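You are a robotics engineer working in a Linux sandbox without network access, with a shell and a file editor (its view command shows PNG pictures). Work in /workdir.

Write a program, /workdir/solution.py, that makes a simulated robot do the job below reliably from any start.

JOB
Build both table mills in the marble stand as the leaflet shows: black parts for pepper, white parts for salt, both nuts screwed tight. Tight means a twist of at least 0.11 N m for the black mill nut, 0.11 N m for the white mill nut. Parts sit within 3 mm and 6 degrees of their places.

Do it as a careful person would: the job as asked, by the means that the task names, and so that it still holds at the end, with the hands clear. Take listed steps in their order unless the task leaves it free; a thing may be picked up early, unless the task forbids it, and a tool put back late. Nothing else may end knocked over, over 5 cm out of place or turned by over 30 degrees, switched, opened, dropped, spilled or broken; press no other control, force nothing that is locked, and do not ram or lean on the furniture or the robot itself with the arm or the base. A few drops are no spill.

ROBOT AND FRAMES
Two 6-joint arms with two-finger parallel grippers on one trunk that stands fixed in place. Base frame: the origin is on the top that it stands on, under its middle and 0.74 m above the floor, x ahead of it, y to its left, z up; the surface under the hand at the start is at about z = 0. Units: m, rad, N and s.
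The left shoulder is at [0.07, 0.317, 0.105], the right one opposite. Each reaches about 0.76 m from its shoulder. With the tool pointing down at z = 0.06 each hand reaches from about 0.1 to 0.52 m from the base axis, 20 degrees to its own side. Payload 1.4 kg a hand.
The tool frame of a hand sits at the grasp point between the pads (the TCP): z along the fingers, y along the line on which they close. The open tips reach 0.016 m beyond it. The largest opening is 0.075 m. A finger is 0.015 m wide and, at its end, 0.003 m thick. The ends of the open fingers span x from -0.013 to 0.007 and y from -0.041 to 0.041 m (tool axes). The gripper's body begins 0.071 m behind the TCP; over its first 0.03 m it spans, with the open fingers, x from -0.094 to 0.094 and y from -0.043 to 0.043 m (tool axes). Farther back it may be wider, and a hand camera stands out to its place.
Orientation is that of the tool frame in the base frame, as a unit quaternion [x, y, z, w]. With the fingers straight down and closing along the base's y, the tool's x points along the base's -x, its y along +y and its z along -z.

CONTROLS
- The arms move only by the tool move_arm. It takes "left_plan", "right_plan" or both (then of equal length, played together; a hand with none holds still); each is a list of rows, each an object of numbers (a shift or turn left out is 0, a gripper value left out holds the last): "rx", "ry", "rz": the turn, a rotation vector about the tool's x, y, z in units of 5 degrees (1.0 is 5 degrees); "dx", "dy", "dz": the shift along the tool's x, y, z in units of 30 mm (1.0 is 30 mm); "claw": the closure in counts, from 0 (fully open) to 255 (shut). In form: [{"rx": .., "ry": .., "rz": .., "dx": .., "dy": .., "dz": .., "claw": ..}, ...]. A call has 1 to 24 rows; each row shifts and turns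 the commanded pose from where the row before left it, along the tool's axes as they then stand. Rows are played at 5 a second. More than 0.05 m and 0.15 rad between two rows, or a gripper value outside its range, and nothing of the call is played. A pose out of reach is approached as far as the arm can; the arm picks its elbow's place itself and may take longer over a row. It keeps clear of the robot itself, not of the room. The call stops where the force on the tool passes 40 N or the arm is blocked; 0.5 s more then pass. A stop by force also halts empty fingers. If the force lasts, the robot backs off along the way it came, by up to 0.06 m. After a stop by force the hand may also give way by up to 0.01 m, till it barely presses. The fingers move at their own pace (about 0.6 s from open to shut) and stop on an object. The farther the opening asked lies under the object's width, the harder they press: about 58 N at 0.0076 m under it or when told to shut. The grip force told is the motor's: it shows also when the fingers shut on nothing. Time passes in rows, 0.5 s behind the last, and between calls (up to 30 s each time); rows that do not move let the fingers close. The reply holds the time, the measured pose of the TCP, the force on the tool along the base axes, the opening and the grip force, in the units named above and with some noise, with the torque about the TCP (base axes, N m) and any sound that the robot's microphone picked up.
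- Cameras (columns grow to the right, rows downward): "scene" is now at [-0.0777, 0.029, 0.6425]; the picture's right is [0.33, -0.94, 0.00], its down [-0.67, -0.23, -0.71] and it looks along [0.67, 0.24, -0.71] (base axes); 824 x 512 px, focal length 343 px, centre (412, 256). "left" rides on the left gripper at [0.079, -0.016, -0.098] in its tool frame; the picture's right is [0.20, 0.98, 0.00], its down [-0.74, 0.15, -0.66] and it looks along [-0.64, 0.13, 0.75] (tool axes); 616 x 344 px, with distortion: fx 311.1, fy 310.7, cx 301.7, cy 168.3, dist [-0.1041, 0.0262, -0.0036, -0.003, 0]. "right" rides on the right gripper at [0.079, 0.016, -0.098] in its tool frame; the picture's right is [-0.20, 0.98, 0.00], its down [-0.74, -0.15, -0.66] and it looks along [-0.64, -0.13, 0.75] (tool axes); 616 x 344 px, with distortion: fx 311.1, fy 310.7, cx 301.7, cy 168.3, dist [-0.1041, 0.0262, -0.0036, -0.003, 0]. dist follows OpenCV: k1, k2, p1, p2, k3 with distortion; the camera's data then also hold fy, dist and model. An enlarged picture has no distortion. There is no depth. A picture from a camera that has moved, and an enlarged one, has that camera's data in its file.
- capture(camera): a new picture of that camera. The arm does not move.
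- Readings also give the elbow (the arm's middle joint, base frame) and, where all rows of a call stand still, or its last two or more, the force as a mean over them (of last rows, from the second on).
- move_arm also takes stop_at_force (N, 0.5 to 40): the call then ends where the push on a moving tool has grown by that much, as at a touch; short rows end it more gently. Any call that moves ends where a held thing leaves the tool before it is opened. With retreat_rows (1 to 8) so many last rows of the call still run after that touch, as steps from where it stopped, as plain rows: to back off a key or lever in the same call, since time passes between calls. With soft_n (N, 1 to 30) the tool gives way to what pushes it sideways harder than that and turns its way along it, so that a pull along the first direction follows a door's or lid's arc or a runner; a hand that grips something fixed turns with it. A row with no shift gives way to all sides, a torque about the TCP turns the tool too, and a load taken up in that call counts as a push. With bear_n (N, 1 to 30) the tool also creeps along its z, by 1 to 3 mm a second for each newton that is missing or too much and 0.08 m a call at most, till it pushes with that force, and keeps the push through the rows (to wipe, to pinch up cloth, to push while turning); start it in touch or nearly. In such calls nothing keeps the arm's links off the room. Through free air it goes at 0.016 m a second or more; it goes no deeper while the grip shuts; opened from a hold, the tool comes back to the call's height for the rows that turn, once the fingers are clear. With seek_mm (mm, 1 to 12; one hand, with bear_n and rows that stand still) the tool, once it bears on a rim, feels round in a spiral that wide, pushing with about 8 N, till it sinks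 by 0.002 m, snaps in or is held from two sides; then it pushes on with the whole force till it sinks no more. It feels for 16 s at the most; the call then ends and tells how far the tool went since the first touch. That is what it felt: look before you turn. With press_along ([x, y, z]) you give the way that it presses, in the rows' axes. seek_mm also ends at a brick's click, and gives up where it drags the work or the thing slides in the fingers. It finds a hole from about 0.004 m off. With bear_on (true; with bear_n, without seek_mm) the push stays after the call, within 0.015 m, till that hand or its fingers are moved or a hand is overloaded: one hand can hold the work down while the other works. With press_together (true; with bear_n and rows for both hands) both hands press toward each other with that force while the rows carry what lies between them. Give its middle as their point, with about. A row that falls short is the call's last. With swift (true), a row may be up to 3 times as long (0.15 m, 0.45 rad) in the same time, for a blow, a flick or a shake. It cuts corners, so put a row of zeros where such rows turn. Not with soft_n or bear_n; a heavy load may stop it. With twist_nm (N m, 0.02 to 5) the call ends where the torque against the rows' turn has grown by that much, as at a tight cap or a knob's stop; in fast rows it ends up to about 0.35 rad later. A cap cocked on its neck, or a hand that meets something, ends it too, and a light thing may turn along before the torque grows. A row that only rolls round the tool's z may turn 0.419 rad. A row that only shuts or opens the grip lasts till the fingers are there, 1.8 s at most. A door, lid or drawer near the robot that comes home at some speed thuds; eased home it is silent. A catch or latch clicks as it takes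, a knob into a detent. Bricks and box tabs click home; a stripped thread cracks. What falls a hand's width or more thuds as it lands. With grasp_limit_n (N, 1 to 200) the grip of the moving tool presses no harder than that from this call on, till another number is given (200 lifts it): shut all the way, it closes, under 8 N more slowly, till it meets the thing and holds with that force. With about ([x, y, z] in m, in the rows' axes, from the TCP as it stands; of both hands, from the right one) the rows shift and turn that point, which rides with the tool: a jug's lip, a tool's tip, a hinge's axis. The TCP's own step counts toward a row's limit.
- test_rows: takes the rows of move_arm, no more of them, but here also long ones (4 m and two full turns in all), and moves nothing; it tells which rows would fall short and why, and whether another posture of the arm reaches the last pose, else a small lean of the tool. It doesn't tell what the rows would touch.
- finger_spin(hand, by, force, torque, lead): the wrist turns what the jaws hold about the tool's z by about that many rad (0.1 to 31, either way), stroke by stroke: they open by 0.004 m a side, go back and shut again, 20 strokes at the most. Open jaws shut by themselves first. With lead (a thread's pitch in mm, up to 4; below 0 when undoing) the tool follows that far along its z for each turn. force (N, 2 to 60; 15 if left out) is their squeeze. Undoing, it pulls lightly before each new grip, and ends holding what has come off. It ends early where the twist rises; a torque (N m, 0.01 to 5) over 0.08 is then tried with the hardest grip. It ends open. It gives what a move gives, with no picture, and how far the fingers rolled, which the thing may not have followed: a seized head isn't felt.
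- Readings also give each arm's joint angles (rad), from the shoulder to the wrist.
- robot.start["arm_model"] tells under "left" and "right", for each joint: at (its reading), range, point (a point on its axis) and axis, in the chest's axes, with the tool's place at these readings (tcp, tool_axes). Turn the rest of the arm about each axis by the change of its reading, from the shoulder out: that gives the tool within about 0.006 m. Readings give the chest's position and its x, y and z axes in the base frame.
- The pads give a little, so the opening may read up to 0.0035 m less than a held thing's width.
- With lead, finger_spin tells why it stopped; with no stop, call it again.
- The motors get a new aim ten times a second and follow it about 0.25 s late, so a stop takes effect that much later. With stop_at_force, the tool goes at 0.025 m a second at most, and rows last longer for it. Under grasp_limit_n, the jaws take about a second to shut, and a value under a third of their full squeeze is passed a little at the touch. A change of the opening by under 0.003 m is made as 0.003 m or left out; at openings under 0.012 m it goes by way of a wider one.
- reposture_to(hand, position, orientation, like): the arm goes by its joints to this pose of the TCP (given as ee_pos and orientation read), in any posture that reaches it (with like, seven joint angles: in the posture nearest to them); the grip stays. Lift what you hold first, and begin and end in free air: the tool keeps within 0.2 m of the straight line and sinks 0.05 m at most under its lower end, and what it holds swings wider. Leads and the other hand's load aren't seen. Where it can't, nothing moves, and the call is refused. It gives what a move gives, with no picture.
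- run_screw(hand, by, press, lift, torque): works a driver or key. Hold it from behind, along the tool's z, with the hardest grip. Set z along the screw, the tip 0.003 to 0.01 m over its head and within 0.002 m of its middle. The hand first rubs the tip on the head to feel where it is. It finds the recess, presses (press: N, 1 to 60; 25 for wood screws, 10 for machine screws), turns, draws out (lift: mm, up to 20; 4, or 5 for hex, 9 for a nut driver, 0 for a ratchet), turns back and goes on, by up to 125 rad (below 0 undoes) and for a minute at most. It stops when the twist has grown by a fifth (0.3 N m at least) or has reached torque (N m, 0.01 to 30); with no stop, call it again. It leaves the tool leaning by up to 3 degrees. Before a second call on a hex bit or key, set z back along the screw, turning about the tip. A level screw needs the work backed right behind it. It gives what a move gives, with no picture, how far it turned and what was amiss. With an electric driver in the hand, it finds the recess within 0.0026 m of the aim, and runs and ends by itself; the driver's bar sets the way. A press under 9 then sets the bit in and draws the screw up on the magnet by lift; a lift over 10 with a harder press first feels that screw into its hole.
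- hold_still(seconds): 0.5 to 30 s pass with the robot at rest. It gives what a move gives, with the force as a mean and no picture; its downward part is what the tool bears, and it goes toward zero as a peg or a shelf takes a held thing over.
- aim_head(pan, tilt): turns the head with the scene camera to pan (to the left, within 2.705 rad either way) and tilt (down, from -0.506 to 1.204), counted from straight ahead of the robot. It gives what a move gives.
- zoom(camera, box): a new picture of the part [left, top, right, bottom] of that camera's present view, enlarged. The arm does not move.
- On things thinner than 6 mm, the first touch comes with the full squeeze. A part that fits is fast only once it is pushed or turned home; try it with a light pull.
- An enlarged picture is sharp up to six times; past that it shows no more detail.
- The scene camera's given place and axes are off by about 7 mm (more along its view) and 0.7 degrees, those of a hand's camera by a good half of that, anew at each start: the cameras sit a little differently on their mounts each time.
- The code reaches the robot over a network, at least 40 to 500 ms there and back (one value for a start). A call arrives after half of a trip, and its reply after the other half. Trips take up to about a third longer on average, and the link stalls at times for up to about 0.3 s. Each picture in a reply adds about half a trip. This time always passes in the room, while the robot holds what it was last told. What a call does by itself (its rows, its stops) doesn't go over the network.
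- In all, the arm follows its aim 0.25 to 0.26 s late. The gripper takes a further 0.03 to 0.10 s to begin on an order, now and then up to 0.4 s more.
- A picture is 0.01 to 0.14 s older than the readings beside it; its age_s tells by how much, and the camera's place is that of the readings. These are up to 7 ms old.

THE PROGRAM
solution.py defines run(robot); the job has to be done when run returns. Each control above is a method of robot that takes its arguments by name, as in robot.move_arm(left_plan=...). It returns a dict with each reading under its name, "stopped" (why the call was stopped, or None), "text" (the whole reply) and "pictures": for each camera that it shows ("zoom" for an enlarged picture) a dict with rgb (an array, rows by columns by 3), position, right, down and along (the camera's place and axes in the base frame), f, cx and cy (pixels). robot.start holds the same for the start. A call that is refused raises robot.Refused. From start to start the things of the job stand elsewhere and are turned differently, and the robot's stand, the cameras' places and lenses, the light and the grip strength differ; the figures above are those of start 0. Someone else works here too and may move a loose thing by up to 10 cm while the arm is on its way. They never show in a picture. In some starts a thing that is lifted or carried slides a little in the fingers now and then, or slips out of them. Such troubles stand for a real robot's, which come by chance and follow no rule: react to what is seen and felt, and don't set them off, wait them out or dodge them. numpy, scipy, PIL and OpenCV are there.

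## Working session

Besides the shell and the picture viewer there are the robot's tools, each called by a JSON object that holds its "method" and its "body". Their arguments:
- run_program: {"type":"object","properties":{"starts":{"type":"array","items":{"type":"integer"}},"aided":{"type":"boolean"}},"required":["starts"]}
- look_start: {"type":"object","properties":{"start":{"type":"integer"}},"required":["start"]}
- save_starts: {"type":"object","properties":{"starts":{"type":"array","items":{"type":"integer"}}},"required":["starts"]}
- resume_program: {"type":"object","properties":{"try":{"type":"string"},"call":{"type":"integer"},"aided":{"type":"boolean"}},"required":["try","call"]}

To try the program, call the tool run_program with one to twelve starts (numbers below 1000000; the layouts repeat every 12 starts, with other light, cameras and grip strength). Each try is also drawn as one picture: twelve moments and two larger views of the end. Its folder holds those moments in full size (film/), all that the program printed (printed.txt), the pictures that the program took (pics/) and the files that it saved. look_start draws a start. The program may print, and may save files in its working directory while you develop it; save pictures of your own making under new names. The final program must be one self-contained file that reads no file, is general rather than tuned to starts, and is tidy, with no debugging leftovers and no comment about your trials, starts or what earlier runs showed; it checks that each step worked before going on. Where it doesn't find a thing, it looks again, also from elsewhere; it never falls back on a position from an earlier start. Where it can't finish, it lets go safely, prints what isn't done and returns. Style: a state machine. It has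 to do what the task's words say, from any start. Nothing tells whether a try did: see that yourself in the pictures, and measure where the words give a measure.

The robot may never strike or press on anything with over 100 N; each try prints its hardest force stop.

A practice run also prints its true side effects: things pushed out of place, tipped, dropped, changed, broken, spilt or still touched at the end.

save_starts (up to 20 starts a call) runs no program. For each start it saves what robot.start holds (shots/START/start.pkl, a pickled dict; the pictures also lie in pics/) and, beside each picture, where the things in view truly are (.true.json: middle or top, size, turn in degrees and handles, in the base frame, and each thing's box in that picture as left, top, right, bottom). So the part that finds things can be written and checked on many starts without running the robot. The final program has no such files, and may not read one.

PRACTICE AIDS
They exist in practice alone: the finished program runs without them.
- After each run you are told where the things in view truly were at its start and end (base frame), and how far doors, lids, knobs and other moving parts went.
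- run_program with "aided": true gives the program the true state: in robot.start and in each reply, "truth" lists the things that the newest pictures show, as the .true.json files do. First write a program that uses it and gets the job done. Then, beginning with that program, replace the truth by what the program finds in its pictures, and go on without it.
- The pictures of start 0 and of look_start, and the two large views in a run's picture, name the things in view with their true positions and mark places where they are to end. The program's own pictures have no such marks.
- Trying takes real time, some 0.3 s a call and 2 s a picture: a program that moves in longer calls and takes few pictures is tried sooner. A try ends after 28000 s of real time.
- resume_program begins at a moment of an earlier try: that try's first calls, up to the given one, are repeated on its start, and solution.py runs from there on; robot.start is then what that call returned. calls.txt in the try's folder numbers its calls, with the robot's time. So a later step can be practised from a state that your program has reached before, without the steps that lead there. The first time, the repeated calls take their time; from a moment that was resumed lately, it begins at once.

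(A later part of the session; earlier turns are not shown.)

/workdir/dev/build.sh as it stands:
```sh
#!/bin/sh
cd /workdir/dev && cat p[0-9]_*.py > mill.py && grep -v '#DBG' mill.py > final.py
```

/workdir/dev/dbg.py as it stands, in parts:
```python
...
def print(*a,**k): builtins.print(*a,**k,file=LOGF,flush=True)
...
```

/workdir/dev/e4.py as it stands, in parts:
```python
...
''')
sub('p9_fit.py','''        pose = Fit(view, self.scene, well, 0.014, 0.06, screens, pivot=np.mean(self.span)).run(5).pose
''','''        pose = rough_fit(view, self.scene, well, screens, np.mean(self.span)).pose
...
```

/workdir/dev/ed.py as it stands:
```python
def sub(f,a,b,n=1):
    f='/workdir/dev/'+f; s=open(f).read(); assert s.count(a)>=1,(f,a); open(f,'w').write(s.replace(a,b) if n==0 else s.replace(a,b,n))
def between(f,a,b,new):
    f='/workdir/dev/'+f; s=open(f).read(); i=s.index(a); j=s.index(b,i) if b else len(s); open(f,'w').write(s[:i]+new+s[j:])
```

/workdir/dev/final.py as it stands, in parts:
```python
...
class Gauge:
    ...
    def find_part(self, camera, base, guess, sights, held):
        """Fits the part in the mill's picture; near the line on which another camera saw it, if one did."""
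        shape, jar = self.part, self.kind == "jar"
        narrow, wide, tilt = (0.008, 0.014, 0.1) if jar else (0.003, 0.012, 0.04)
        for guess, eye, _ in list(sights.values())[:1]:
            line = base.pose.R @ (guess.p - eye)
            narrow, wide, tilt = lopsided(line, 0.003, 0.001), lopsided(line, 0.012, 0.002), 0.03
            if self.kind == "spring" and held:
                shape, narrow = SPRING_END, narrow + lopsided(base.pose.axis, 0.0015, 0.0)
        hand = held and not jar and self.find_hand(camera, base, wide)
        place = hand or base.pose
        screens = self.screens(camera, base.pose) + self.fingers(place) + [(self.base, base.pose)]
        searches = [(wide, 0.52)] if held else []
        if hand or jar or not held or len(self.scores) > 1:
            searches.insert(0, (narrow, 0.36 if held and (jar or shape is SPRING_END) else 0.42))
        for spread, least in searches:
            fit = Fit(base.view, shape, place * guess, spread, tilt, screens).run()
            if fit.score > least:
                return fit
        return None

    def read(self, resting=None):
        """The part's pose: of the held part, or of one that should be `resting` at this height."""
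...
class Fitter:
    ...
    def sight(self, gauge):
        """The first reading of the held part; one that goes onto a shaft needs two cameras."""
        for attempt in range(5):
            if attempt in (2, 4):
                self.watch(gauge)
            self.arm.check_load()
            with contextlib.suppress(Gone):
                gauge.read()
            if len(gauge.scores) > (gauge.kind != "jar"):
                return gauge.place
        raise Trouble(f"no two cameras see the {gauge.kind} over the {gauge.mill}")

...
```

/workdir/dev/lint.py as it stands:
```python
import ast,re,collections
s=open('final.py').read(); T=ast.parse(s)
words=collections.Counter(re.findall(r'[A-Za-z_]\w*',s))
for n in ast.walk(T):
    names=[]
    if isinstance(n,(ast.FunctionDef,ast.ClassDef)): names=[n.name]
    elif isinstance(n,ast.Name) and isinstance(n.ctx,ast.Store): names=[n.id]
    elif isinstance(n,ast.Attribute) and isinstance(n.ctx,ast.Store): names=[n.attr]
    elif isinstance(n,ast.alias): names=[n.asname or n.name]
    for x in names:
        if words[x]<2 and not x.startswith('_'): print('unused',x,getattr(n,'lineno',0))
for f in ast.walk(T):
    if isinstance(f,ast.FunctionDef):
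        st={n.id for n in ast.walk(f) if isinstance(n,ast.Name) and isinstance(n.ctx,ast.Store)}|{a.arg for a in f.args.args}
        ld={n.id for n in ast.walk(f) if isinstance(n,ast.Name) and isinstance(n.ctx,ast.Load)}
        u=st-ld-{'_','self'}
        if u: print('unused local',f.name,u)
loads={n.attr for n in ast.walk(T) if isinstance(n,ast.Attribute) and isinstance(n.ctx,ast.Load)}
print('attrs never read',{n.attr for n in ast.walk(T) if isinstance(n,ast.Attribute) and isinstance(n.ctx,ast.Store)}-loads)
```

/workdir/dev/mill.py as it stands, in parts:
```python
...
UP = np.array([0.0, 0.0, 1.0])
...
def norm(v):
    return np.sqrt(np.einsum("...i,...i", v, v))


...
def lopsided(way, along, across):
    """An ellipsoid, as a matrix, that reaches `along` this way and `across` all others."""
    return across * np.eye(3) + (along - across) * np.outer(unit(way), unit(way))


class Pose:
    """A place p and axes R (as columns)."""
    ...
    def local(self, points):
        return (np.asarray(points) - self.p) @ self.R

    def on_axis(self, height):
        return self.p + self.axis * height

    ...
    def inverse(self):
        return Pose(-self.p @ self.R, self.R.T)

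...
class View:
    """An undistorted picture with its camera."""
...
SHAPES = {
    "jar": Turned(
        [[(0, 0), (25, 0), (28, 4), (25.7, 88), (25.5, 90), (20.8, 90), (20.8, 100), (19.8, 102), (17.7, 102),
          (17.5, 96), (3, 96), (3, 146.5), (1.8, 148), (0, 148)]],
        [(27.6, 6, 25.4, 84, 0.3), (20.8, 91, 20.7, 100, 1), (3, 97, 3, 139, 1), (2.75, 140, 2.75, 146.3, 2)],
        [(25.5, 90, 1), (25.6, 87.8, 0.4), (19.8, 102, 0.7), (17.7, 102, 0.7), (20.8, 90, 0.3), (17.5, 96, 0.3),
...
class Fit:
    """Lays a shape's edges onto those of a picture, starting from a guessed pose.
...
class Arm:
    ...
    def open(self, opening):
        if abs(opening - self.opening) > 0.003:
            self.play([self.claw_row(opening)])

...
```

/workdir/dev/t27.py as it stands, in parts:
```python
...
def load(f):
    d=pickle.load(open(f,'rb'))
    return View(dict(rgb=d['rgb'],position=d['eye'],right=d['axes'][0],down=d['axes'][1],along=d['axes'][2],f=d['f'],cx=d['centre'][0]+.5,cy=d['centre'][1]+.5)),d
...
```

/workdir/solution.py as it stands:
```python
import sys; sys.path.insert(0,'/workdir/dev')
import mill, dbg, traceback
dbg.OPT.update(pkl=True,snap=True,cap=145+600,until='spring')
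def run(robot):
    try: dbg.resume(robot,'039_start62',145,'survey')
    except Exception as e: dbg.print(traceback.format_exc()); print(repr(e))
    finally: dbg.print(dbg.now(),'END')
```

```bash
cd /workdir/dev; cat > t52.py <<'E'
"""head fit of held jars for different along-line spreads"""
import sys,glob,pickle,re,numpy as np
from mill import *
np.set_printoptions(precision=1,suppress=True,linewidth=190)
def view(d): return View(dict(rgb=d['rgb'],position=d['eye'],right=d['axes'][0],down=d['axes'][1],along=d['axes'][2],f=d['f'],cx=d['centre'][0]+.5,cy=d['centre'][1]+.5))
res=[]
for run in sorted(sum((glob.glob(f'/workdir/runs/{r}*') for r in sys.argv[1:]),[])):
    T={}
    for l in open(run+'/log.txt'):
        m=re.match(r'\s*(\d+) G \[(.*?)\] \S+ true \[(.*?)\](.*)',l)
        if m and ' e[' in l: T[int(m.group(1))]=np.array(m.group(3).split(),float)[:3]
    F=sorted(glob.glob(run+'/ov/*.pkl'),key=lambda f:int(f.split('_')[-1][:-4])); prev=None; n=0
    for f in F:
        c=int(f.split('/')[-1][:4])
        if c not in T and c+1 not in T and c+3 not in T and c+2 not in T: continue
        d=pickle.load(open(f,'rb'))
        if d['txt'].startswith('right jar') and d['poses'][1]: prev=d; continue
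        if d['txt'].startswith('scene jar') and prev and c in T:
            n+=1
            if n%3!=1: continue
            B=Pose(*prev['poses'][0][2:]); g=B.inverse()*Pose(*prev['poses'][1][2:]); eye=B.local(prev['eye'])
            base=Pose(*d['poses'][0][2:]); v=view(d); line=base.R@(g.p-eye); out=[]
            for along in (.003,.006,.012):
                fit=Fit(v,SHAPES['jar'],base*g,lopsided(line,along,.001),.03,[]).run()
                p=base.inverse()*fit.pose; e=(p.on_axis(.074)-UP*.074)*1000-T[c]
                out+=[norm(e[:2]),fit.score]
            e=(g.on_axis(.074)-UP*.074)*1000-T[c]
            print(run[-11:],c,f'r {norm(e[:2]):.1f}',' | '.join(f'{a:.1f} {b:.2f}' for a,b in zip(out[::2],out[1::2])),d['txt'][10:]); prev=None
E
python t52.py 041 039 2>&1 | head -90
```

```text
041_start62 309 r 16.0 9.7 0.20 | 7.9 0.19 | 2.0 0.36 0.90 0.00
041_start62 321 r 16.4 11.9 0.15 | 8.9 0.16 | 1.8 0.29 0.84 0.00
041_start62 333 r 17.2 17.5 0.13 | 9.2 0.15 | 2.1 0.29 0.84 0.00
041_start62 345 r 17.4 18.6 0.13 | 7.8 0.17 | 2.1 0.28 0.81 0.00
041_start62 357 r 17.5 16.9 0.14 | 16.7 0.14 | 2.2 0.28 0.81 0.00
041_start62 369 r 17.7 17.3 0.14 | 17.3 0.14 | 1.6 0.28 0.80 0.00
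041_start62 381 r 16.4 16.6 0.14 | 16.7 0.14 | 2.3 0.30 0.77 0.00
041_start62 393 r 17.2 18.1 0.14 | 11.7 0.16 | 2.2 0.27 0.75 0.00
041_start62 405 r 16.6 17.2 0.13 | 17.3 0.13 | 2.1 0.30 0.81 0.00
041_start62 499 r 3.6 0.7 0.31 | 1.0 0.32 | 1.1 0.31 0.90 0.67
041_start62 575 r 1.6 1.0 0.34 | 1.5 0.33 | 1.7 0.34 0.73 0.70
041_start62 587 r 1.5 0.7 0.32 | 1.2 0.32 | 1.4 0.32 0.73 0.83
```

```bash
cd /workdir/dev; cat > /tmp/e.py <<'E'
from ed import *
sub('p9_fit.py','searches = [(wide, 0.52)] if held else []','searches = [(wide, 0.42 if jar else 0.52)] if held else []')
sub('p9_fit.py','"""The first reading of the held part; one that goes onto a shaft needs two cameras."""','"""The first reading of the held part, by two cameras; for a jar, one will do in the end."""')
sub('p9_fit.py','if len(gauge.scores) > (gauge.kind != "jar"):','if len(gauge.scores) > (gauge.kind != "jar" or attempt < 2):')
E
PYTHONPATH=. python /tmp/e.py; sh build.sh; python lint.py; awk 'length>120' final.py; ls ../runs/041_start62/snap; df -h /workdir | tail -1; cat p8_pick.py
```

```text
unused local try_out {'lying', 'kinds'}
attrs never read set()
first.npy
/dev/vda        252G   45G   37G  56% /


# ---------------------------------------------------------------------------------- picking and putting down

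# How high over a part's underside the fingertips take it.
HOLDS = {"jar": 0.076, "spring": 0.011, "ring": 0.012, "cone": 0.009, "crown": 0.025, "nut": 0.005}
# The tilts from which a part rights itself.
TOPPLES = {"jar": 0.25, "spring": 0.55, "ring": 0.8, "cone": 0.5, "crown": 0.65, "nut": 0.8}
GRIP_FORCE = 30
# Heights of a part's underside over the well's floor: where it may catch on its way in, each with the
# play that it has there; and where it is let go.
GATES = {"jar": [(0.014, 1.2 * MM)], "spring": [(0.148, 1.5 * MM), (0.140, 0.7 * MM)],
         "ring": [(0.148, 4 * MM), (0.102, 0.95 * MM)], "cone": [(0.148, 1.5 * MM), (0.140, 0.6 * MM)],
         "crown": [(0.148, 4 * MM), (0.103, 1.2 * MM), (0.096, 0.7 * MM)], "nut": [(0.149, 1.2 * MM)]}
HOVERS = {kind: gates[0][0] + 0.025 for kind, gates in GATES.items()}
RELEASES = {"jar": 0.0, "spring": 0.112, "ring": 0.096, "cone": 0.120, "crown": 0.090, "nut": 0.146}


class Gone(Trouble):
    """A part is not where it was thought to be."""


def table_leans(kind, hold):
    """The leans at which the hand can stand a part on the table that it holds at this height of it."""
    return np.arange(-0.5, 0.62 + 7.5 * (hold if kind == "jar" else SHAPES[kind].height / 2), 0.05)


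def holds_on(thing):
    """The stretches of a part's height where the fingertips may take it; None for taking it by its ends."""
    height = thing.shape.height
    if thing.lying and thing.kind == "jar":
        return [(0.03, 0.078), (0.122, 0.138)]      # its body and its shaft
    if thing.lying:
        return [(height / 2,) * 2] + [None] * (thing.kind != "spring")
    return [(HOLDS[thing.kind] if thing.upright else height - HOLDS["nut" if height < 0.03 else thing.kind],) * 2]


def borne_out(fit, least):
    """Whether a close look shows the part. A spring's outline is faint, but its coils are full of detail."""
    if fit.shape is SHAPES["spring"]:
        return fit.score > least - 0.1 and fit.detail().mean() > (0.4 if fit.score > least + 0.1 else 0.8)
    return fit.score > least


class Grasp:
    """How an arm is to get at a part: with the tool at `pose` to grip it, or to push it from there by `stroke`.

    The hand takes its first look from `back` behind that pose.
    """

    def __init__(self, arm, thing, pose, opening, back, stroke=None):
        self.arm, self.thing, self.pose, self.opening, self.back, self.stroke = arm, thing, pose, opening, back, stroke

    def goal(self):
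        """The tool's pose in the arm's readings, going by where this arm last saw the part."""
        return self.thing.sightings.get(self.arm, self.thing.pose) * self.thing.pose.inverse() * self.pose

    def allowed(self, margin=0.0):
        """Whether the robot would make this grasp's moves, even if the part lay off by the margin."""
        self.arm.open(self.opening)
        goal = self.goal()
        shifts = [-goal.axis * self.back * t for t in (1, 0.5, 0)] + [level(angle) * margin for angle in TURNS[::6]]
        shifts += [UP * 0.03] if self.stroke is None else [self.stroke / 2, self.stroke]
        return self.arm.reaches([goal.shifted(shift) for shift in shifts])


class Picker:
    """Takes parts off the table and puts them down again."""

    STROKES = (0.055, 0.085, 0.12)      # of a push

    def __init__(self, crew):
        self.crew, self.world = crew, crew.world
        self.whim = 0.0     # how much chance has a say in its choices, so that a failure does not repeat itself

    def explore(self, rate, low, high, count):
        """Rates random points of a box, then more around the cheapest; gives the best free ones of unlike tool axes.

        `rate` takes an array for each of the box's sides; it gives arrays: cost, whether free, tool axes, and more.
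        """
        points = self.crew.chance.uniform(low, high, (count, len(low)))
        ratings = rate(*points.T)
        for spread in (0.05, 0.02):
            seeds = points[np.argsort(ratings[0])[:25]].repeat(12, axis=0)
            more = np.clip(self.crew.chance.normal(seeds, spread * np.subtract(high, low)), low, high)
            points, ratings = np.vstack([points, more]), [np.concatenate(pair) for pair in zip(ratings, rate(*more.T))]
        cost, free, R, *rest = ratings
        free, chosen = np.nonzero(free)[0], []
        while len(free) and len(chosen) < 30:
            best = free[np.argmin(cost[free])]
            chosen.append([values[best] for values in (cost, R, *rest)])
            free = free[norm((R[free] - R[best]).reshape(-1, 9)) > 0.2]
        return chosen

    def leans_over(self, mill, kind, leans):
        """Which of these leans leave the left hand enough ways to bring a part over its mill."""
        steps = np.arange(0.1, 0.71, 0.05)
        R = pointing(*grid(TURNS, steps))
        tips = mill.well + UP * (HOLDS[kind] + HOVERS[kind])
        slack = self.crew.left.chain.solve(tips - R @ TIPS, R)[1].reshape(len(TURNS), -1)
        return np.interp(leans, steps, (slack > 0.15).sum(axis=0), left=0, right=0) >= (7 if kind == "nut" else 3)

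    def planner_for(self, arm, thing, opening):
        """A planner for work at this part, and the height of what the part rests on.

        The robot's own limits go by the arm's readings, so they are shifted by as much as these are off there.
        """
        floor = max(thing.pose.point(thing.shape.corners)[:, 2].min(), 0.0)
        under = [slab for slab, least in ((BOARD, 0.005), (STAND, 0.02)) if floor > least]
        planner = self.crew.planner(arm, opening, without=[thing] + under)
        off = thing.middle - thing.middle_for(arm)
        planner.chain = Chain(arm.chain.side, off)
        planner.solids += [(shape, pose.shifted(off)) for shape, pose in World.KEEP_OUT if arm in thing.sightings]
        return planner, floor

    @staticmethod
    def unseen(arm, thing, p, R, solids):
        """For each pose of the tool, the share of the part that is hidden from the hand's camera."""
        eyes = p + R @ arm.camera.place
        solids = [(shape, pose) for shape, pose in solids if shape.gap(pose, thing.middle[None])[0] < 0.2]
        points = thing.middle + circle(0, 0, 0.003, thing.shape.radius + 0.003)[:40:10]
        return np.mean([any_hides(solids, eyes, point) for point in points], axis=0)

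    def grasps(self, arm, thing, mill, holds, cramped):
        """This arm's best free grasps, as (cost, Grasp); each fits the part in or serves toward that.

        For a `cramped` place, the fingers open less, the hand may lean any way and it comes nearer for its first look.
        """
        shape, kind, axis = thing.shape, thing.kind, thing.pose.axis
        endwise, holds = holds is None, holds or (shape.height / 2,) * 2
        width, tall = shape.height if endwise else shape.width_at(holds[0]), kind == "jar" and thing.upright
        opening, back = min(width + (0.012 if cramped else 0.02), WIDEST), 0.055 if cramped and not tall else 0.08
        planner, floor = self.planner_for(arm, thing, opening)
        by_shaft, screens = bool(width < shape.radius), planner.solids
        planner.solids = screens + [(JAR_BODY, thing.pose)] * by_shaft

        def rate(yaw, lean, side, hold):
            R = pointing(bearing(axis) + np.pi * ((yaw > 0) + endwise / 2) if thing.lying else yaw, lean, side)
            depth = (shape.radius - 0.001 - 0.008 * np.abs(np.sin(lean))) / np.cos(lean)
            depth = np.clip(depth, 0, 0.012) * thing.lying
            tips = thing.pose.p + axis * hold[:, None] + R[..., 2] * depth[:, None]
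            if thing.upright:
                cost = np.abs(lean - 0.35) + 1.5 * ~(self.leans_over(mill, kind, lean) & (arm is self.crew.left))
            elif endwise:
                cost = 4 + np.abs(lean - 0.3)
            else:
                up = -np.einsum("nij,i->nj", R, axis)
                wanted = np.arctan2(up[:, 0], up[:, 2])[:, None] + np.pi * np.arange(1 + shape.reversible)
                tilt = vec(*(np.abs(wrap(row[:, None] - table_leans(kind, height))).min()
                             for row, height in zip(wanted, hold)))
                cost = 3 * tilt + 1.5 * (tilt > TOPPLES[kind]) + by_shaft
                cost += 0.6 * (thing.lying & shape.reversible & (lean < 0))
            lower_tip = tips[:, 2] - floor - opening / 2 * np.abs(np.sin(side))
            p = tips + UP * np.maximum(0.003 * cramped - lower_tip, 0)[:, None] - R @ TIPS
            ways = [p - R[..., 2] * back * t for t in np.linspace(0, 1, 5)] + [p + UP * 0.03]
            q, slack, room = planner.judge(np.stack(ways, axis=1), R[:, None], floor)
            cost += planner.discomfort(slack, room) + 0.25 * np.abs(q[:, 0, 5]) + 3 * np.abs(side) + 0.5 * cramped
            cost += sum(1.5 * np.exp(-norm((R - other).reshape(-1, 9)) ** 2) for other in thing.shunned)
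            free = room > -0.003
            cost[free] += 2 * sum(self.unseen(arm, thing, ways[k][free], R[free], screens) for k in (0, 4))
            return cost, free, R, p

        least = 0.5 if tall else -0.8 if cramped else 0.1 if thing.upright else -0.5
        most, sway = (0.8, 0.5 * (not tall)) if cramped else (0.65, 0.0)
        low, high = (-np.pi, least, -sway, holds[0]), (np.pi, most, sway, holds[1])
        found = self.explore(rate, low, high, 2400 if cramped else 400)
        return [(cost, Grasp(arm, thing, Pose(p, R), opening, back)) for cost, R, p in found]

    def awkwardness(self, points):
        """How far these points lie from where a hand works best."""
        return np.min([np.abs(norm(points - arm.chain.base) - 0.33) for arm in self.crew.arms], axis=0)

    def push_offs(self, arm, thing):
        """This arm's best pushes with shut fingers that get a part more into the open, as (cost, Grasp)."""
        planner, floor = self.planner_for(arm, thing, 0.0)
        strokes = np.array([level(angle) * length for angle in TURNS for length in self.STROKES])
        body = thing.pose.point(filling(thing.shape)[:, :3])
        centre = thing.pose.on_axis(min(thing.shape.height / 2, 0.045))
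        paths = body + (strokes[:, None] * np.linspace(0, 1, 10)[:, None])[:, :, None]
        space = clearance(planner.solids, paths, 0.003, most=0.06)
        useful = (space.min(axis=1) > min(space[0, 0], 0.002) - 0.002) & (space[:, -1] > min(space[0, 0] + 0.008, 0.05))
        useful &= self.awkwardness(centre + strokes) < max(self.awkwardness(centre) - 0.01, 0.17)
        strokes, space = strokes[useful], space[useful, -1]
        if not len(strokes):
            return []

        def rate(number, yaw, lean, side, gap, aside):
            number = np.minimum(number.astype(int), len(strokes) - 1)
            stroke, way, R = strokes[number], unit(strokes[number]), pointing(yaw, lean, side)
            gap = gap + ((centre - body) @ way.T).max(axis=0)
            behind = np.cross(UP, way) * aside[:, None] * thing.shape.radius - way * gap[:, None]
            p = at_height(centre, floor + 0.006) + behind - R @ TIPS
            stations = [p - R[..., 2] * back for back in (0.06, 0.04, 0.02)]
            stations += [p + stroke * t for t in np.linspace(0, 1, 6)]
            q, slack, room = planner.judge(np.stack(stations, axis=1), R[:, None], floor)
            on_part = clearance([(thing.shape, thing.pose)], *planner.chain.balls(q[:, :4], planner.carried))
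            free = (room > -0.003) & (on_part.min(axis=1) > 0)
            cost = planner.discomfort(slack, room) + 10 * ~free + 2 * np.abs(aside) + np.abs(side)
            cost += 10 * self.awkwardness(centre + stroke) - 40 * space[number] + 15 * norm(stroke)
            cost[free] += 4 * self.unseen(arm, thing, stations[0][free], R[free], planner.solids)
            return cost, free, R, p, stroke

        low, high = (0, -np.pi, -0.65, -0.95, 0.011, -0.4), (len(strokes), np.pi, 0.65, 0.95, 0.023, 0.4)
        found = self.explore(rate, low, high, 4000)
        return [(cost, Grasp(arm, thing, Pose(p, R), 0.03, 0.06, stroke)) for cost, R, p, stroke in found]

    def choose(self, things, mill):
        """The most promising grasp of one of these parts; a push if none is free or many failed; else None."""
        def rank(offer):
            cost, grasp = offer
            return cost + grasp.thing.tries - grasp.thing.score + self.whim * self.crew.chance.random()

        pairs = list(itertools.product(self.crew.arms, things))
        grasps = (self.grasps(arm, thing, mill, holds, cramped)
                  for arm, thing in pairs for holds in holds_on(thing) for cramped in (False, True))
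        pushes = (self.push_offs(arm, thing) for arm, thing in pairs)
        for offers in (pushes, grasps) if min(len(thing.shunned) for thing in things) % 4 == 3 else (grasps, pushes):
            offers = sorted(itertools.chain(*offers), key=rank)
            for margin, (_, grasp) in itertools.product((0.007, 0.002), offers[:50]):
                if grasp.allowed(margin):
                    return grasp
        return None

    def shove(self, grasp):
        """Pushes a part out of a place where no grasp gets at it."""
        arm, thing = grasp.arm, grasp.thing
        if not self.find(grasp):
            return
        start = grasp.goal()
        arm.open(0.0)
        arm.settle(start.shifted(-start.axis * 0.03), 0.002)
        if not arm.slide(start, step=0.005, stop_at_force=12):
            arm.slide(start.shifted(grasp.stroke), step=0.004, stop_at_force=12)
        arm.slide(arm.pose.shifted(-arm.pose.axis * 0.06), step=0.01)
        self.world.replace(thing, Thing(thing.kind, thing.colour, thing.pose.shifted(0.7 * grasp.stroke)))

    def look(self, arm, shape, guess, spread, tilt, others=()):
        view = arm.camera.look(guess.point(shape.corners), 1.5 * spread + 0.003)
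        return Fit(view, shape, guess, spread, tilt, screens=arm.fingers() + list(others)).run()

    def furniture_by(self, thing, pose):
        """The furniture as placed for an arm that sees this part at this pose."""
        shift = pose.on_axis(thing.shape.height / 2) - thing.middle
        return [(shape, place.shifted(shift)) for shape, place in self.world.furniture()]

    def recognise(self, arm, thing):
        """Finds the part from where the hand waits; it may be of a like kind, or lie otherwise than was thought."""
        doubt, wire = 0.024 if thing.rough else 0.013, thing.kind == "spring"
        guess = thing.sightings.get(arm, thing.pose)
        view = arm.camera.look(guess.point(thing.shape.corners), 3 * doubt)
        spread = lopsided(thing.middle - view.eye, doubt / 2, doubt)
        first = Fit(view, thing.shape, guess, spread, 0.07, arm.fingers()).run(4)
        view = arm.camera.look(first.pose.point(thing.shape.corners), 0.012 + thing.shape.radius / 2)
        middle = first.pose.on_axis(thing.shape.height / 2)
        screens = arm.fingers() + self.furniture_by(thing, first.pose)
        alike = next(kinds for kinds in Spot.KINDS.values() if thing.kind in kinds)
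        kinds = {kind for kind, _ in self.world.wanted() if kind in alike}
        fits = [(thing.kind, Fit(view, thing.shape, first.pose, 0.003, 0.04, screens).run())]
        large, spread = thing.shape.radius > 0.02, lopsided(middle - view.eye, 0.005, 0.004)
        for lying in (False, True):
            if fits[0][1].score > (0.65 if large else 0.8) and lying and not thing.lying and not wire:
                break
            for kind in [thing.kind] if lying or large else sorted(kinds):
                for axis, height in stances(kind, lying):
                    point = view.on_plane(view.project(middle), middle[2] - thing.rest_height + height)
                    guess = Pose.along(point - axis * SHAPES[kind].height / 2, axis)
                    fit = Fit(view, SHAPES[kind], guess, spread, vec(0.07, 0.07, 0.2), screens)
                    fits.append((kind, fit.run(3 if wire else 1)))
        merits = np.array([fit.evidence + 0.04 * (abs(fit.pose.axis @ thing.pose.axis) > 0.9) for _, fit in fits])
        if wire:    # the right pose of a spring is the one that takes in all its coils
            covered = np.array([fit.detail().sum() for _, fit in fits])
            merits += covered / (covered.max() + 1)
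        self.fits = [fits[i] for i in np.argsort(-merits)]  #DBG
        kind, fit = fits[np.argmax(merits)]
        if fit.share < (0.45 if kind != "jar" else 0.3 if fit.score < 0.68 else 0.2) or not borne_out(fit, 0.55):
            raise Gone(f"the {thing} is not where it was seen")
        return Thing(kind, colour_of(fit, [thing.colour]), fit.pose, fit.score)

    def find(self, grasp):
        """Looks at the part from just behind the grasp, notes what it sees and tells whether the grasp still serves."""
        arm, thing = grasp.arm, grasp.thing
        thing.tries += 0.3
        thing.shunned.append(grasp.pose.R)
        arm.open(grasp.opening)
        goal = grasp.goal()
        self.crew.travel(arm, arm.chain.solve(goal.p - goal.axis * grasp.back, goal.R)[0])
        seen = self.recognise(arm, thing)
        axis = seen.pose.axis * (-1 if seen.shape.reversible and seen.pose.axis @ thing.pose.axis < 0 else 1)
        off, surprise = seen.middle - thing.middle, norm(seen.middle - thing.middle_for(arm))
        same = seen.label == thing.label and angle_between(axis, thing.pose.axis) < 0.4
        if same and norm(off) < (0.015 if thing.rough else 0.06):
            thing.sightings[arm] = thing.pose.turned(turn_onto(thing.pose.axis, axis), thing.middle).shifted(off)
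            return surprise < 0.028 and grasp.allowed()
        if seen.among(other for other in self.world.loose if other is not thing and other.colour == seen.colour):
            raise Gone(f"the {thing} was mistaken for the {seen}")
        self.world.replace(thing, seen)
        return False

    def pick(self, grasp):
        """Goes to the part and takes it; tells whether it did."""
        arm, thing = grasp.arm, grasp.thing
        if not self.find(grasp):
            return False
        thing.opening = grasp.opening
        pose = thing.sightings.pop(arm)
        self.close_in(arm, thing, pose, grasp.pose.inverse() * thing.pose, self.furniture_by(thing, pose))
        self.world.loose.remove(thing)
        arm.slide(arm.pose.shifted(UP * 0.03), step=0.008)
        arm.check_load()
        arm.review_grip()
        return True

    def close_in(self, arm, thing, pose, grip, screens):
        """Steers the open hand, by its camera, until the part lies in it as `grip` says, and shuts it."""
        for back in (0.035, 0.012, 0.0, 0.0, 0.0):
            goal, far = pose * grip.inverse(), back > 0.02
            station = goal.shifted(-goal.axis * back)
            touched = arm.slide(station, step=0.008 if back else 0.004, stop_at_force=None if far else 12)
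            fit = self.look(arm, thing.shape, pose, 0.005 if far else 0.003, 0.02, screens)
            if borne_out(fit, 0.45):
                pose = fit.pose
            elif far or touched or not borne_out(fit, 0.3):
                raise Trouble(f"the {thing} was lost from sight")
            miss = norm(arm.pose.local(pose.on_axis(thing.shape.height / 2)) - grip.on_axis(thing.shape.height / 2))
            if not back and miss < (0.003 if touched or thing.shape.radius > 0.02 else 0.0013):
                break
        if miss > 0.005:
            raise Trouble(f"the fingers did not get round the {thing}")
        arm.take(thing, pose, GRIP_FORCE)

    def resting_place(self, arm):
        """The tool's pose that stands the held part, as upright as it can, on a free spot that suits the left hand.

        A part that is going to topple is turned so that the next grasp can stand it up.
        """
        thing, world = arm.load, self.world
        shape, grip = thing.shape, arm.grip
        spots = np.stack(grid(np.arange(0.16, 0.5, 0.02), np.arange(-0.16, 0.6, 0.02), [0.012]), axis=1)
        reach = norm((spots - self.crew.left.chain.base)[:, :2])
        space = clearance(world.solids(), spots[:, None], shape.radius, most=0.07)
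        merit = space - 0.2 * np.abs(reach - 0.33) - 0.05 * norm(spots - arm.pose.p)
        merit[(space < 0.02) | (reach < 0.2) | (reach > 0.5) | (norm(spots - arm.chain.base) > 0.58)] = -1
        order = np.argsort(-merit)[:60:3]
        leans = table_leans(thing.kind, grip.local(TIPS)[2])
        heights = pointing(0.0, leans)[:, 2] @ grip.axis
        leans = np.r_[leans[np.argsort(-(np.abs(heights) if shape.reversible else heights))[:4]], 0.3]
        number, yaw, lean = grid(order, TURNS[::2], leans)
        R = pointing(yaw, lean)
        axis = R @ grip.axis
        tilt = np.arccos(np.abs(axis[:, 2]) if shape.reversible else axis[:, 2])
        cost = 4 * tilt - 20 * merit[number] + self.whim * self.crew.chance.random(len(R))
        planner, topples = self.crew.planner(arm, thing.opening), tilt > TOPPLES[thing.kind]
        if topples.any():
            tips, worries = spots[number[topples], None] + UP * np.c_[[0.02, 0.05]], []
            for turn, next_lean in ((0.0, -0.5), (np.pi, 0.65)):
                axes = pointing(bearing(axis[topples]) + turn, next_lean)[:, None]
                worries.append(planner.discomfort(*planner.judge(tips - axes @ TIPS, axes)[1:]))
            cost[topples] += 2 + 2 * np.minimum(np.minimum(*worries), 2)
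        p = spots[number] - R @ grip.on_axis(shape.height / 2)
        p[:, 2] = -(grip.point(shape.corners) @ R[:, 2].T).min(axis=0)
        ways = np.stack([p, p + UP * 0.025, p - R[..., 2] * 0.06], axis=1)
        q, slack, room = planner.judge(ways, R[:, None])
        best = np.argmin(cost + planner.discomfort(slack, room) + 0.25 * np.abs(q[:, 0, 5]))
        if room[best] < 0:
            raise Trouble(f"there is no free spot for the {thing}")
        return Pose(p[best], R[best])

    def put_down(self, arm):
        """Stands the held part on the table; if it has turned in the fingers on the way, chooses its place anew."""
        thing = arm.load
        for _ in range(2):
            goal, grip = self.resting_place(arm), arm.grip
            self.crew.travel(arm, arm.chain.solve(goal.p + UP * 0.025, goal.R)[0])
            arm.review_grip()
            if angle_between(grip.axis, arm.grip.axis) < 0.1:
                break
        arm.settle(goal.shifted(UP * 0.014), 0.002)
        arm.slide(goal.shifted(-UP * 0.016), step=0.002, stop_at_force=6)
        thing.pose = arm.pose * arm.grip
        arm.let_go()
        arm.slide(arm.pose.shifted(-arm.pose.axis * 0.06), step=0.01)
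        self.world.replace(None, thing)
```

```bash
cd /workdir; cp dev/final.py solution.py; python -c "import ast;ast.parse(open('solution.py').read())"; grep -n "DBG\|open(" solution.py | grep -v "\.open(\|def open" | head
```

```text
(no output)
```

{"method": "run_program", "body": {"starts": [100,101,102,103,104,105,106,107], "aided": false}}

```text
start 100: the program ran to its end; ended at 1669 s after 1050 calls; force stops 0; side effects: none; picture: runs/042_start100/film.png
truly, at the start (base frame, m): marble mill stand middle [0.338, 0.267, 0.013], turned -91.0 degrees; peppercorn jar middle [0.152, 0.009, 0.074], turned -17.0 degrees; mill spring middle [0.327, 0.04, 0.008], turned 61.0 degrees; black grinding ring middle [0.466, 0.256, 0.012], turned 56.0 degrees; black grinding cone middle [0.435, 0.351, 0.01], turned -29.0 degrees; steel mill crown middle [0.226, -0.203, 0.025], turned -3.0 degrees; rock salt jar middle [0.461, -0.208, 0.074], turned -94.0 degrees; mill spring middle [0.411, 0.414, 0.008], turned -139.0 degrees; white grinding ring middle [0.157, 0.236, 0.012], turned 41.0 degrees; steel mill crown middle [0.402, 0.102, 0.025], turned 177.0 degrees; black mill nut middle [0.31, 0.421, 0.009], turned -99.0 degrees; white mill nut middle [0.492, 0.396, 0.009], turned -48.0 degrees; funnel bridge middle [0.4, -0.315, 0.018], turned 0.0 degrees; bar rest middle [0.4, -0.355, 0.007], turned 0.0 degrees; red crossbar middle [0.4, -0.4, 0.021], turned 0.0 degrees; mill parts board middle [0.245, 0.235, 0.01], turned -90.0 degrees
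truly, at the end (base frame, m): marble mill stand middle [0.338, 0.267, 0.013], turned -91.0 degrees; peppercorn jar middle [0.349, 0.323, 0.086], turned 7.0 degrees; black grinding ring middle [0.348, 0.323, 0.12], turned -34.0 degrees; black grinding cone middle [0.348, 0.323, 0.134], turned -15.0 degrees; steel mill crown middle [0.348, 0.324, 0.127], turned 22.0 degrees; rock salt jar middle [0.347, 0.213, 0.086], turned -32.0 degrees; mill spring middle [0.346, 0.213, 0.116], turned 178.0 degrees; steel mill crown middle [0.347, 0.213, 0.127], turned 154.0 degrees; black mill nut middle [0.349, 0.323, 0.16], turned -169.0 degrees; white mill nut middle [0.347, 0.213, 0.16], turned -55.0 degrees
the jar of the pepper mill is in place
the jar of the salt mill is in place
the spring of the pepper mill is in place
the spring of the salt mill is in place
the ring of the pepper mill is in place
the ring of the salt mill is in place
the cone of the pepper mill is in place
the cone of the salt mill is in place
the crown of the pepper mill is in place
the crown of the salt mill is in place
the nut of the pepper mill is in place
the nut of the pepper mill is tight
the nut of the salt mill is in place
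the nut of the salt mill is tight
both mills are built

start 101: the program ran to its end; ended at 1268 s after 868 calls; force stops 0; side effects: none; picture: runs/042_start101/film.png
truly, at the start (base frame, m): marble mill stand middle [0.29, 0.274, 0.013], turned -93.0 degrees; peppercorn jar middle [0.39, 0.026, 0.074], turned 3.0 degrees; mill spring middle [0.302, 0.082, 0.008], turned 33.0 degrees; black grinding ring middle [0.346, 0.527, 0.012], turned -144.0 degrees; black grinding cone middle [0.567, 0.394, 0.01], turned 140.0 degrees; steel mill crown middle [0.15, -0.104, 0.025], turned -178.0 degrees; rock salt jar middle [0.06, 0.128, 0.074], turned -156.0 degrees; mill spring middle [0.251, 0.133, 0.008], turned 84.0 degrees; white grinding ring middle [0.246, 0.496, 0.012], turned 103.0 degrees; steel mill crown middle [0.146, 0.045, 0.025], turned -81.0 degrees; black mill nut middle [0.399, 0.281, 0.009], turned -88.0 degrees; white mill nut middle [0.357, -0.045, 0.009], turned 75.0 degrees; funnel bridge middle [0.35, -0.265, 0.018], turned 0.0 degrees; red crossbar middle [0.35, -0.35, 0.021], turned 0.0 degrees; bar rest middle [0.35, -0.305, 0.007], turned 0.0 degrees; black thumb nut middle [0.415, -0.48, 0.009], turned -180.0 degrees
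truly, at the end (base frame, m): marble mill stand middle [0.291, 0.274, 0.013], turned -93.0 degrees; peppercorn jar middle [0.303, 0.329, 0.086], turned -64.0 degrees; black grinding ring middle [0.303, 0.328, 0.12], turned 23.0 degrees; black grinding cone middle [0.303, 0.328, 0.134], turned 33.0 degrees; steel mill crown middle [0.303, 0.329, 0.127], turned 148.0 degrees; rock salt jar middle [0.298, 0.219, 0.086], turned 166.0 degrees; steel mill crown middle [0.297, 0.219, 0.127], turned -107.0 degrees; black mill nut middle [0.303, 0.329, 0.16], turned 107.0 degrees; white mill nut middle [0.298, 0.219, 0.16], turned 58.0 degrees
the jar of the pepper mill is in place
the jar of the salt mill is in place
the spring of the pepper mill is in place
the spring of the salt mill is in place
the ring of the pepper mill is in place
the ring of the salt mill is in place
the cone of the pepper mill is in place
the cone of the salt mill is in place
the crown of the pepper mill is in place
the crown of the salt mill is in place
the nut of the pepper mill is in place
the nut of the pepper mill is tight
the nut of the salt mill is in place
the nut of the salt mill is tight
both mills are built

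start 102: the program ran to its end; ended at 1594 s after 1080 calls; force stops 0; side effects: none; picture: runs/042_start102/film.png
truly, at the start (base frame, m): marble mill stand middle [0.395, 0.281, 0.013], turned 92.0 degrees; peppercorn jar middle [0.456, -0.12, 0.074], turned 90.0 degrees; mill spring middle [0.238, 0.095, 0.017], turned -112.0 degrees; black grinding ring middle [0.436, -0.045, 0.012], turned 68.0 degrees; black grinding cone middle [0.125, 0.014, 0.01], turned -112.0 degrees; steel mill crown middle [0.493, -0.294, 0.025], turned 43.0 degrees; rock salt jar middle [0.276, -0.214, 0.074], turned 151.0 degrees; mill spring middle [0.483, 0.184, 0.008], turned 120.0 degrees; white grinding ring middle [0.524, 0.258, 0.012], turned 119.0 degrees; white grinding cone middle [0.105, 0.143, 0.01], turned 12.0 degrees; steel mill crown middle [0.326, 0.047, 0.025], turned 95.0 degrees; black mill nut middle [0.138, 0.237, 0.009], turned -56.0 degrees; white mill nut middle [0.263, -0.009, 0.009], turned -8.0 degrees; mill parts board middle [0.256, 0.184, 0.01], turned -91.0 degrees; funnel bridge middle [0.4, -0.415, 0.018], turned 0.0 degrees; bar rest middle [0.4, -0.455, 0.007], turned 0.0 degrees
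truly, at the end (base frame, m): marble mill stand middle [0.396, 0.281, 0.013], turned 92.0 degrees; peppercorn jar middle [0.391, 0.227, 0.086], turned 74.0 degrees; steel mill crown middle [0.39, 0.226, 0.127], turned 110.0 degrees; rock salt jar middle [0.387, 0.337, 0.086], turned -175.0 degrees; mill spring middle [0.39, 0.227, 0.116], turned 52.0 degrees; white grinding ring middle [0.386, 0.337, 0.12], turned 60.0 degrees; steel mill crown middle [0.387, 0.337, 0.127], turned 117.0 degrees; black mill nut middle [0.391, 0.227, 0.16], turned -34.0 degrees; white mill nut middle [0.387, 0.337, 0.16], turned 58.0 degrees
the jar of the salt mill is in place
the jar of the pepper mill is in place
the spring of the salt mill is in place
the spring of the pepper mill is in place
the ring of the salt mill is in place
the ring of the pepper mill is in place
the cone of the salt mill is in place
the cone of the pepper mill is in place
the crown of the salt mill is in place
the crown of the pepper mill is in place
the nut of the salt mill is in place
the nut of the salt mill is tight
the nut of the pepper mill is in place
the nut of the pepper mill is tight
both mills are built

start 103: the program ran to its end; ended at 1645 s after 1087 calls; force stops 0; side effects: none; picture: runs/042_start103/film.png
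truly, at the start (base frame, m): marble mill stand middle [0.298, 0.165, 0.013], turned -86.0 degrees; peppercorn jar middle [0.372, -0.311, 0.074], turned -87.0 degrees; mill spring middle [0.153, -0.142, 0.008], turned -138.0 degrees; black grinding ring middle [0.182, -0.01, 0.012], turned 141.0 degrees; black grinding cone middle [0.245, 0.37, 0.01], turned 9.0 degrees; steel mill crown middle [0.516, -0.348, 0.025], turned -107.0 degrees; rock salt jar middle [0.32, -0.203, 0.074], turned -126.0 degrees; mill spring middle [0.434, 0.099, 0.008], turned -103.0 degrees; white grinding ring middle [0.444, 0.256, 0.012], turned 126.0 degrees; white grinding cone middle [0.296, -0.297, 0.01], turned 10.0 degrees; steel mill crown middle [0.406, 0.032, 0.025], turned -177.0 degrees; black mill nut middle [0.402, 0.192, 0.009], turned 132.0 degrees; white mill nut middle [0.531, 0.309, 0.009], turned 131.0 degrees; funnel bridge middle [0.35, -0.415, 0.018], turned 0.0 degrees; bar rest middle [0.35, -0.455, 0.007], turned 0.0 degrees; red crossbar middle [0.35, -0.5, 0.021], turned 0.0 degrees
truly, at the end (base frame, m): marble mill stand middle [0.299, 0.165, 0.013], turned -86.0 degrees; peppercorn jar middle [0.304, 0.22, 0.086], turned 92.0 degrees; steel mill crown middle [0.312, 0.111, 0.127], turned 174.0 degrees; rock salt jar middle [0.312, 0.111, 0.086], turned 94.0 degrees; mill spring middle [0.312, 0.111, 0.116], turned 148.0 degrees; white grinding ring middle [0.312, 0.111, 0.12], turned -61.0 degrees; steel mill crown middle [0.305, 0.22, 0.127], turned -105.0 degrees; black mill nut middle [0.304, 0.22, 0.16], turned -63.0 degrees; white mill nut middle [0.312, 0.111, 0.16], turned -44.0 degrees
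the jar of the pepper mill is in place
the jar of the salt mill is in place
the spring of the pepper mill is in place
the spring of the salt mill is in place
the ring of the pepper mill is in place
the ring of the salt mill is in place
the cone of the pepper mill is in place
the cone of the salt mill is in place
the crown of the pepper mill is in place
the crown of the salt mill is in place
the nut of the pepper mill is in place
the nut of the pepper mill is tight
the nut of the salt mill is in place
the nut of the salt mill is tight
both mills are built

start 104: the program ran to its end; ended at 3297 s after 3626 calls; force stops 0; side effects: none; picture: runs/042_start104/film.png
truly, at the start (base frame, m): marble mill stand middle [0.412, 0.259, 0.013], turned -122.0 degrees; peppercorn jar middle [0.455, -0.009, 0.074], turned -128.0 degrees; mill spring middle [0.27, 0.062, 0.006], turned 26.0 degrees; black grinding ring middle [0.216, 0.347, 0.012], turned -115.0 degrees; black grinding cone middle [0.571, 0.346, 0.01], turned 92.0 degrees; steel mill crown middle [0.46, -0.116, 0.025], turned 2.0 degrees; rock salt jar middle [0.146, -0.013, 0.074], turned 91.0 degrees; mill spring middle [0.184, 0.26, 0.017], turned -70.0 degrees; white grinding ring middle [0.275, 0.412, 0.012], turned -28.0 degrees; white grinding cone middle [0.185, -0.191, 0.01], turned -79.0 degrees; steel mill crown middle [0.244, -0.291, 0.025], turned -5.0 degrees; black mill nut middle [0.385, 0.08, 0.009], turned -74.0 degrees; white mill nut middle [0.326, -0.057, 0.009], turned -21.0 degrees; funnel bridge middle [0.4, -0.365, 0.018], turned 0.0 degrees; bar rest middle [0.4, -0.405, 0.007], turned 0.0 degrees; red crossbar middle [0.4, -0.45, 0.021], turned 0.0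 degrees
truly, at the end (base frame, m): marble mill stand middle [0.412, 0.259, 0.013], turned -122.0 degrees; peppercorn jar middle [0.449, 0.302, 0.086], turned -98.0 degrees; mill spring middle [0.439, 0.294, 0.118], turned 56.0 degrees; black grinding ring middle [0.216, 0.347, 0.012], turned -115.0 degrees; black grinding cone middle [0.571, 0.346, 0.01], turned 92.0 degrees; steel mill crown middle [0.46, -0.116, 0.025], turned 2.0 degrees; rock salt jar middle [0.392, 0.208, 0.086], turned 157.0 degrees; white grinding ring middle [0.275, 0.412, 0.012], turned -28.0 degrees; white grinding cone middle [0.185, -0.191, 0.01], turned -79.0 degrees; steel mill crown middle [0.244, -0.291, 0.025], turned -5.0 degrees; black mill nut middle [0.385, 0.08, 0.009], turned -74.0 degrees; white mill nut middle [0.326, -0.057, 0.009], turned -21.0 degrees
the jar of the pepper mill is in place
the jar of the salt mill is in place
pick: the steel spring was lost from sight
the spring of the pepper mill does not sit right
regrip: the left hand got no hold of the steel spring
check: the spring is not seen on the pepper mill
the spring of the pepper mill does not sit right
the spring of the pepper mill does not sit right
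the spring of the pepper mill is in place
pick: the steel spring is not where it was seen
choose: neither hand can get at the steel spring
pick: the steel spring is not where it was seen
choose: neither hand can get at the steel spring
search: a steel spring is nowhere to be seen
the spring of the salt mill does not sit right
regrip: the steel spring was lost from sight
check: the spring is not seen on the salt mill
pick: the steel spring is not where it was seen
choose: neither hand can get at the steel spring
pick: the steel spring is not where it was seen
choose: neither hand can get at the steel spring
choose: neither hand can get at the steel spring
pick: the steel spring is not where it was seen
pick: the steel spring is not where it was seen
search: a steel spring is nowhere to be seen
check: the spring is not seen on the salt mill
pick: the steel spring is not where it was seen
pick: the steel spring was lost from sight
not done: the pepper mill lacks its ring, cone, crown, nut
not done: the salt mill lacks its spring, ring, cone, crown, nut

start 105: the program ran to its end; ended at 1672 s after 1586 calls; force stops 0; side effects: none; picture: runs/042_start105/film.png
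truly, at the start (base frame, m): marble mill stand middle [0.33, 0.273, 0.013], turned -87.0 degrees; peppercorn jar middle [0.365, 0.026, 0.074], turned -91.0 degrees; mill spring middle [0.532, 0.458, 0.008], turned 140.0 degrees; steel mill crown middle [0.494, -0.123, 0.025], turned -122.0 degrees; rock salt jar middle [0.219, 0.049, 0.074], turned -175.0 degrees; mill spring middle [0.391, 0.133, 0.008], turned 48.0 degrees; white grinding cone middle [0.223, 0.119, 0.01], turned 154.0 degrees; steel mill crown middle [0.11, -0.091, 0.025], turned 122.0 degrees; black mill nut middle [0.287, 0.121, 0.009], turned 44.0 degrees; white mill nut middle [0.116, 0.209, 0.009], turned -85.0 degrees; funnel bridge middle [0.35, -0.265, 0.018], turned 0.0 degrees; red crossbar middle [0.35, -0.35, 0.021], turned 0.0 degrees; bar rest middle [0.35, -0.305, 0.007], turned 0.0 degrees; black thumb nut middle [0.415, -0.48, 0.009], turned -180.0 degrees; leaflet middle [0.577, 0.147, 0.133], turned -89.0 degrees; mill parts board middle [0.195, 0.285, 0.01], turned -90.0 degrees
truly, at the end (base frame, m): marble mill stand middle [0.331, 0.273, 0.013], turned -88.0 degrees; peppercorn jar middle [0.338, 0.329, 0.086], turned -143.0 degrees; steel mill crown middle [0.342, 0.22, 0.127], turned -178.0 degrees; rock salt jar middle [0.342, 0.219, 0.086], turned 162.0 degrees; mill spring middle [0.342, 0.22, 0.116], turned -72.0 degrees; steel mill crown middle [0.337, 0.33, 0.127], turned 124.0 degrees; black mill nut middle [0.338, 0.329, 0.16], turned 19.0 degrees; white mill nut middle [0.342, 0.219, 0.16], turned 18.0 degrees
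the jar of the pepper mill is in place
the jar of the salt mill is in place
the spring of the pepper mill is in place
the spring of the salt mill is in place
the ring of the pepper mill is in place
the ring of the salt mill is in place
deliver: the left arm stopped in row 6 (left hand): the held thing left the tool
the cone of the pepper mill is in place
the cone of the salt mill is in place
fit_in: the crown keeps catching on the pepper mill
fit_in: the crown keeps catching on the pepper mill
the crown of the pepper mill is in place
the crown of the salt mill is in place
the nut of the pepper mill is in place
the nut of the pepper mill is tight
deliver: the left arm stopped in row 11 (left hand): the held thing left the tool
the nut of the salt mill is in place
the nut of the salt mill is tight
both mills are built

start 106: the program ran to its end; ended at 1798 s after 1040 calls; force stops 0; side effects: none; picture: runs/042_start106/film.png
truly, at the start (base frame, m): marble mill stand middle [0.38, 0.301, 0.013], turned -89.0 degrees; peppercorn jar middle [0.246, 0.042, 0.074], turned -123.0 degrees; mill spring middle [0.461, 0.28, 0.008], turned 32.0 degrees; black grinding ring middle [0.478, 0.346, 0.012], turned -82.0 degrees; black grinding cone middle [0.223, 0.517, 0.01], turned 115.0 degrees; steel mill crown middle [0.484, -0.071, 0.025], turned 144.0 degrees; rock salt jar middle [0.38, 0.129, 0.074], turned 36.0 degrees; white grinding ring middle [0.506, 0.484, 0.012], turned -66.0 degrees; white grinding cone middle [0.355, 0.521, 0.01], turned -179.0 degrees; steel mill crown middle [0.373, 0.031, 0.025], turned 41.0 degrees; black mill nut middle [0.46, 0.017, 0.009], turned -135.0 degrees; white mill nut middle [0.284, 0.132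, 0.009], turned -8.0 degrees; red crossbar middle [0.4, -0.3, 0.021], turned 0.0 degrees; bar rest middle [0.4, -0.255, 0.007], turned 0.0 degrees; funnel bridge middle [0.4, -0.215, 0.018], turned 0.0 degrees; black thumb nut middle [0.465, -0.43, 0.009], turned -180.0 degrees
truly, at the end (base frame, m): marble mill stand middle [0.38, 0.301, 0.013], turned -89.0 degrees; peppercorn jar middle [0.389, 0.357, 0.086], turned 80.0 degrees; mill spring middle [0.39, 0.248, 0.116], turned 1.0 degrees; black grinding ring middle [0.388, 0.358, 0.12], turned 33.0 degrees; steel mill crown middle [0.39, 0.247, 0.127], turned 65.0 degrees; rock salt jar middle [0.39, 0.247, 0.086], turned -54.0 degrees; white grinding ring middle [0.39, 0.248, 0.12], turned 170.0 degrees; white grinding cone middle [0.39, 0.248, 0.134], turned 29.0 degrees; steel mill crown middle [0.388, 0.358, 0.127], turned -113.0 degrees; black mill nut middle [0.389, 0.357, 0.16], turned 86.0 degrees; white mill nut middle [0.39, 0.247, 0.16], turned -63.0 degrees
the jar of the pepper mill is in place
the jar of the salt mill is in place
the spring of the pepper mill is in place
the spring of the salt mill is in place
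pick: the left hand got no hold of the black ring
the ring of the pepper mill is in place
the ring of the salt mill is in place
the cone of the pepper mill is in place
the cone of the salt mill is in place
the crown of the pepper mill is in place
the crown of the salt mill is in place
the nut of the pepper mill is in place
the nut of the pepper mill is tight
the nut of the salt mill is in place
the nut of the salt mill is tight
both mills are built

start 107: the program ran to its end; ended at 1782 s after 1702 calls; force stops 0; side effects: none; picture: runs/042_start107/film.png
truly, at the start (base frame, m): marble mill stand middle [0.384, 0.333, 0.013], turned -99.0 degrees; peppercorn jar middle [0.432, 0.147, 0.074], turned -21.0 degrees; mill spring middle [0.512, 0.507, 0.008], turned 72.0 degrees; black grinding ring middle [0.318, 0.162, 0.012], turned 78.0 degrees; black grinding cone middle [0.215, 0.566, 0.01], turned -12.0 degrees; steel mill crown middle [0.508, -0.095, 0.025], turned 36.0 degrees; rock salt jar middle [0.363, 0.064, 0.074], turned -89.0 degrees; mill spring middle [0.374, 0.512, 0.008], turned -35.0 degrees; white grinding ring middle [0.149, 0.389, 0.012], turned -16.0 degrees; white grinding cone middle [0.432, 0.513, 0.01], turned 147.0 degrees; steel mill crown middle [0.19, 0.129, 0.025], turned 83.0 degrees; black mill nut middle [0.126, 0.201, 0.009], turned -10.0 degrees; white mill nut middle [0.429, 0.033, 0.009], turned -45.0 degrees; red crossbar middle [0.4, -0.3, 0.021], turned 0.0 degrees; bar rest middle [0.4, -0.255, 0.007], turned 0.0 degrees; funnel bridge middle [0.4, -0.215, 0.018], turned 0.0 degrees
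truly, at the end (base frame, m): marble mill stand middle [0.384, 0.333, 0.013], turned -99.0 degrees; peppercorn jar middle [0.402, 0.385, 0.086], turned 27.0 degrees; mill spring middle [0.401, 0.385, 0.116], turned 75.0 degrees; black grinding ring middle [0.403, 0.385, 0.12], turned 117.0 degrees; black grinding cone middle [0.215, 0.566, 0.01], turned -12.0 degrees; steel mill crown middle [0.508, -0.095, 0.025], turned 36.0 degrees; rock salt jar middle [0.382, 0.276, 0.086], turned -62.0 degrees; mill spring middle [0.382, 0.277, 0.116], turned -70.0 degrees; white grinding ring middle [0.111, 0.359, 0.016], turned -177.0 degrees; white grinding cone middle [0.432, 0.513, 0.01], turned 147.0 degrees; steel mill crown middle [0.19, 0.129, 0.025], turned 83.0 degrees; black mill nut middle [0.126, 0.201, 0.009], turned -10.0 degrees; white mill nut middle [0.429, 0.033, 0.009], turned -45.0 degrees
the jar of the pepper mill is in place
the jar of the salt mill is in place
the spring of the pepper mill is in place
the spring of the salt mill is in place
the ring of the pepper mill is in place
deliver: the left arm stopped in row 9 (left hand): the held thing left the tool
choose: neither hand can get at the white ring
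choose: neither hand can get at the white ring
choose: neither hand can get at the white ring
pick: the white ring is not where it was seen
choose: neither hand can get at the white ring
choose: neither hand can get at the white ring
choose: neither hand can get at the white ring
choose: neither hand can get at the white ring
choose: neither hand can get at the white ring
choose: neither hand can get at the white ring
choose: neither hand can get at the white ring
pick: the white ring is not where it was seen
not done: the pepper mill lacks its cone, crown, nut
not done: the salt mill lacks its ring, cone, crown, nut
```

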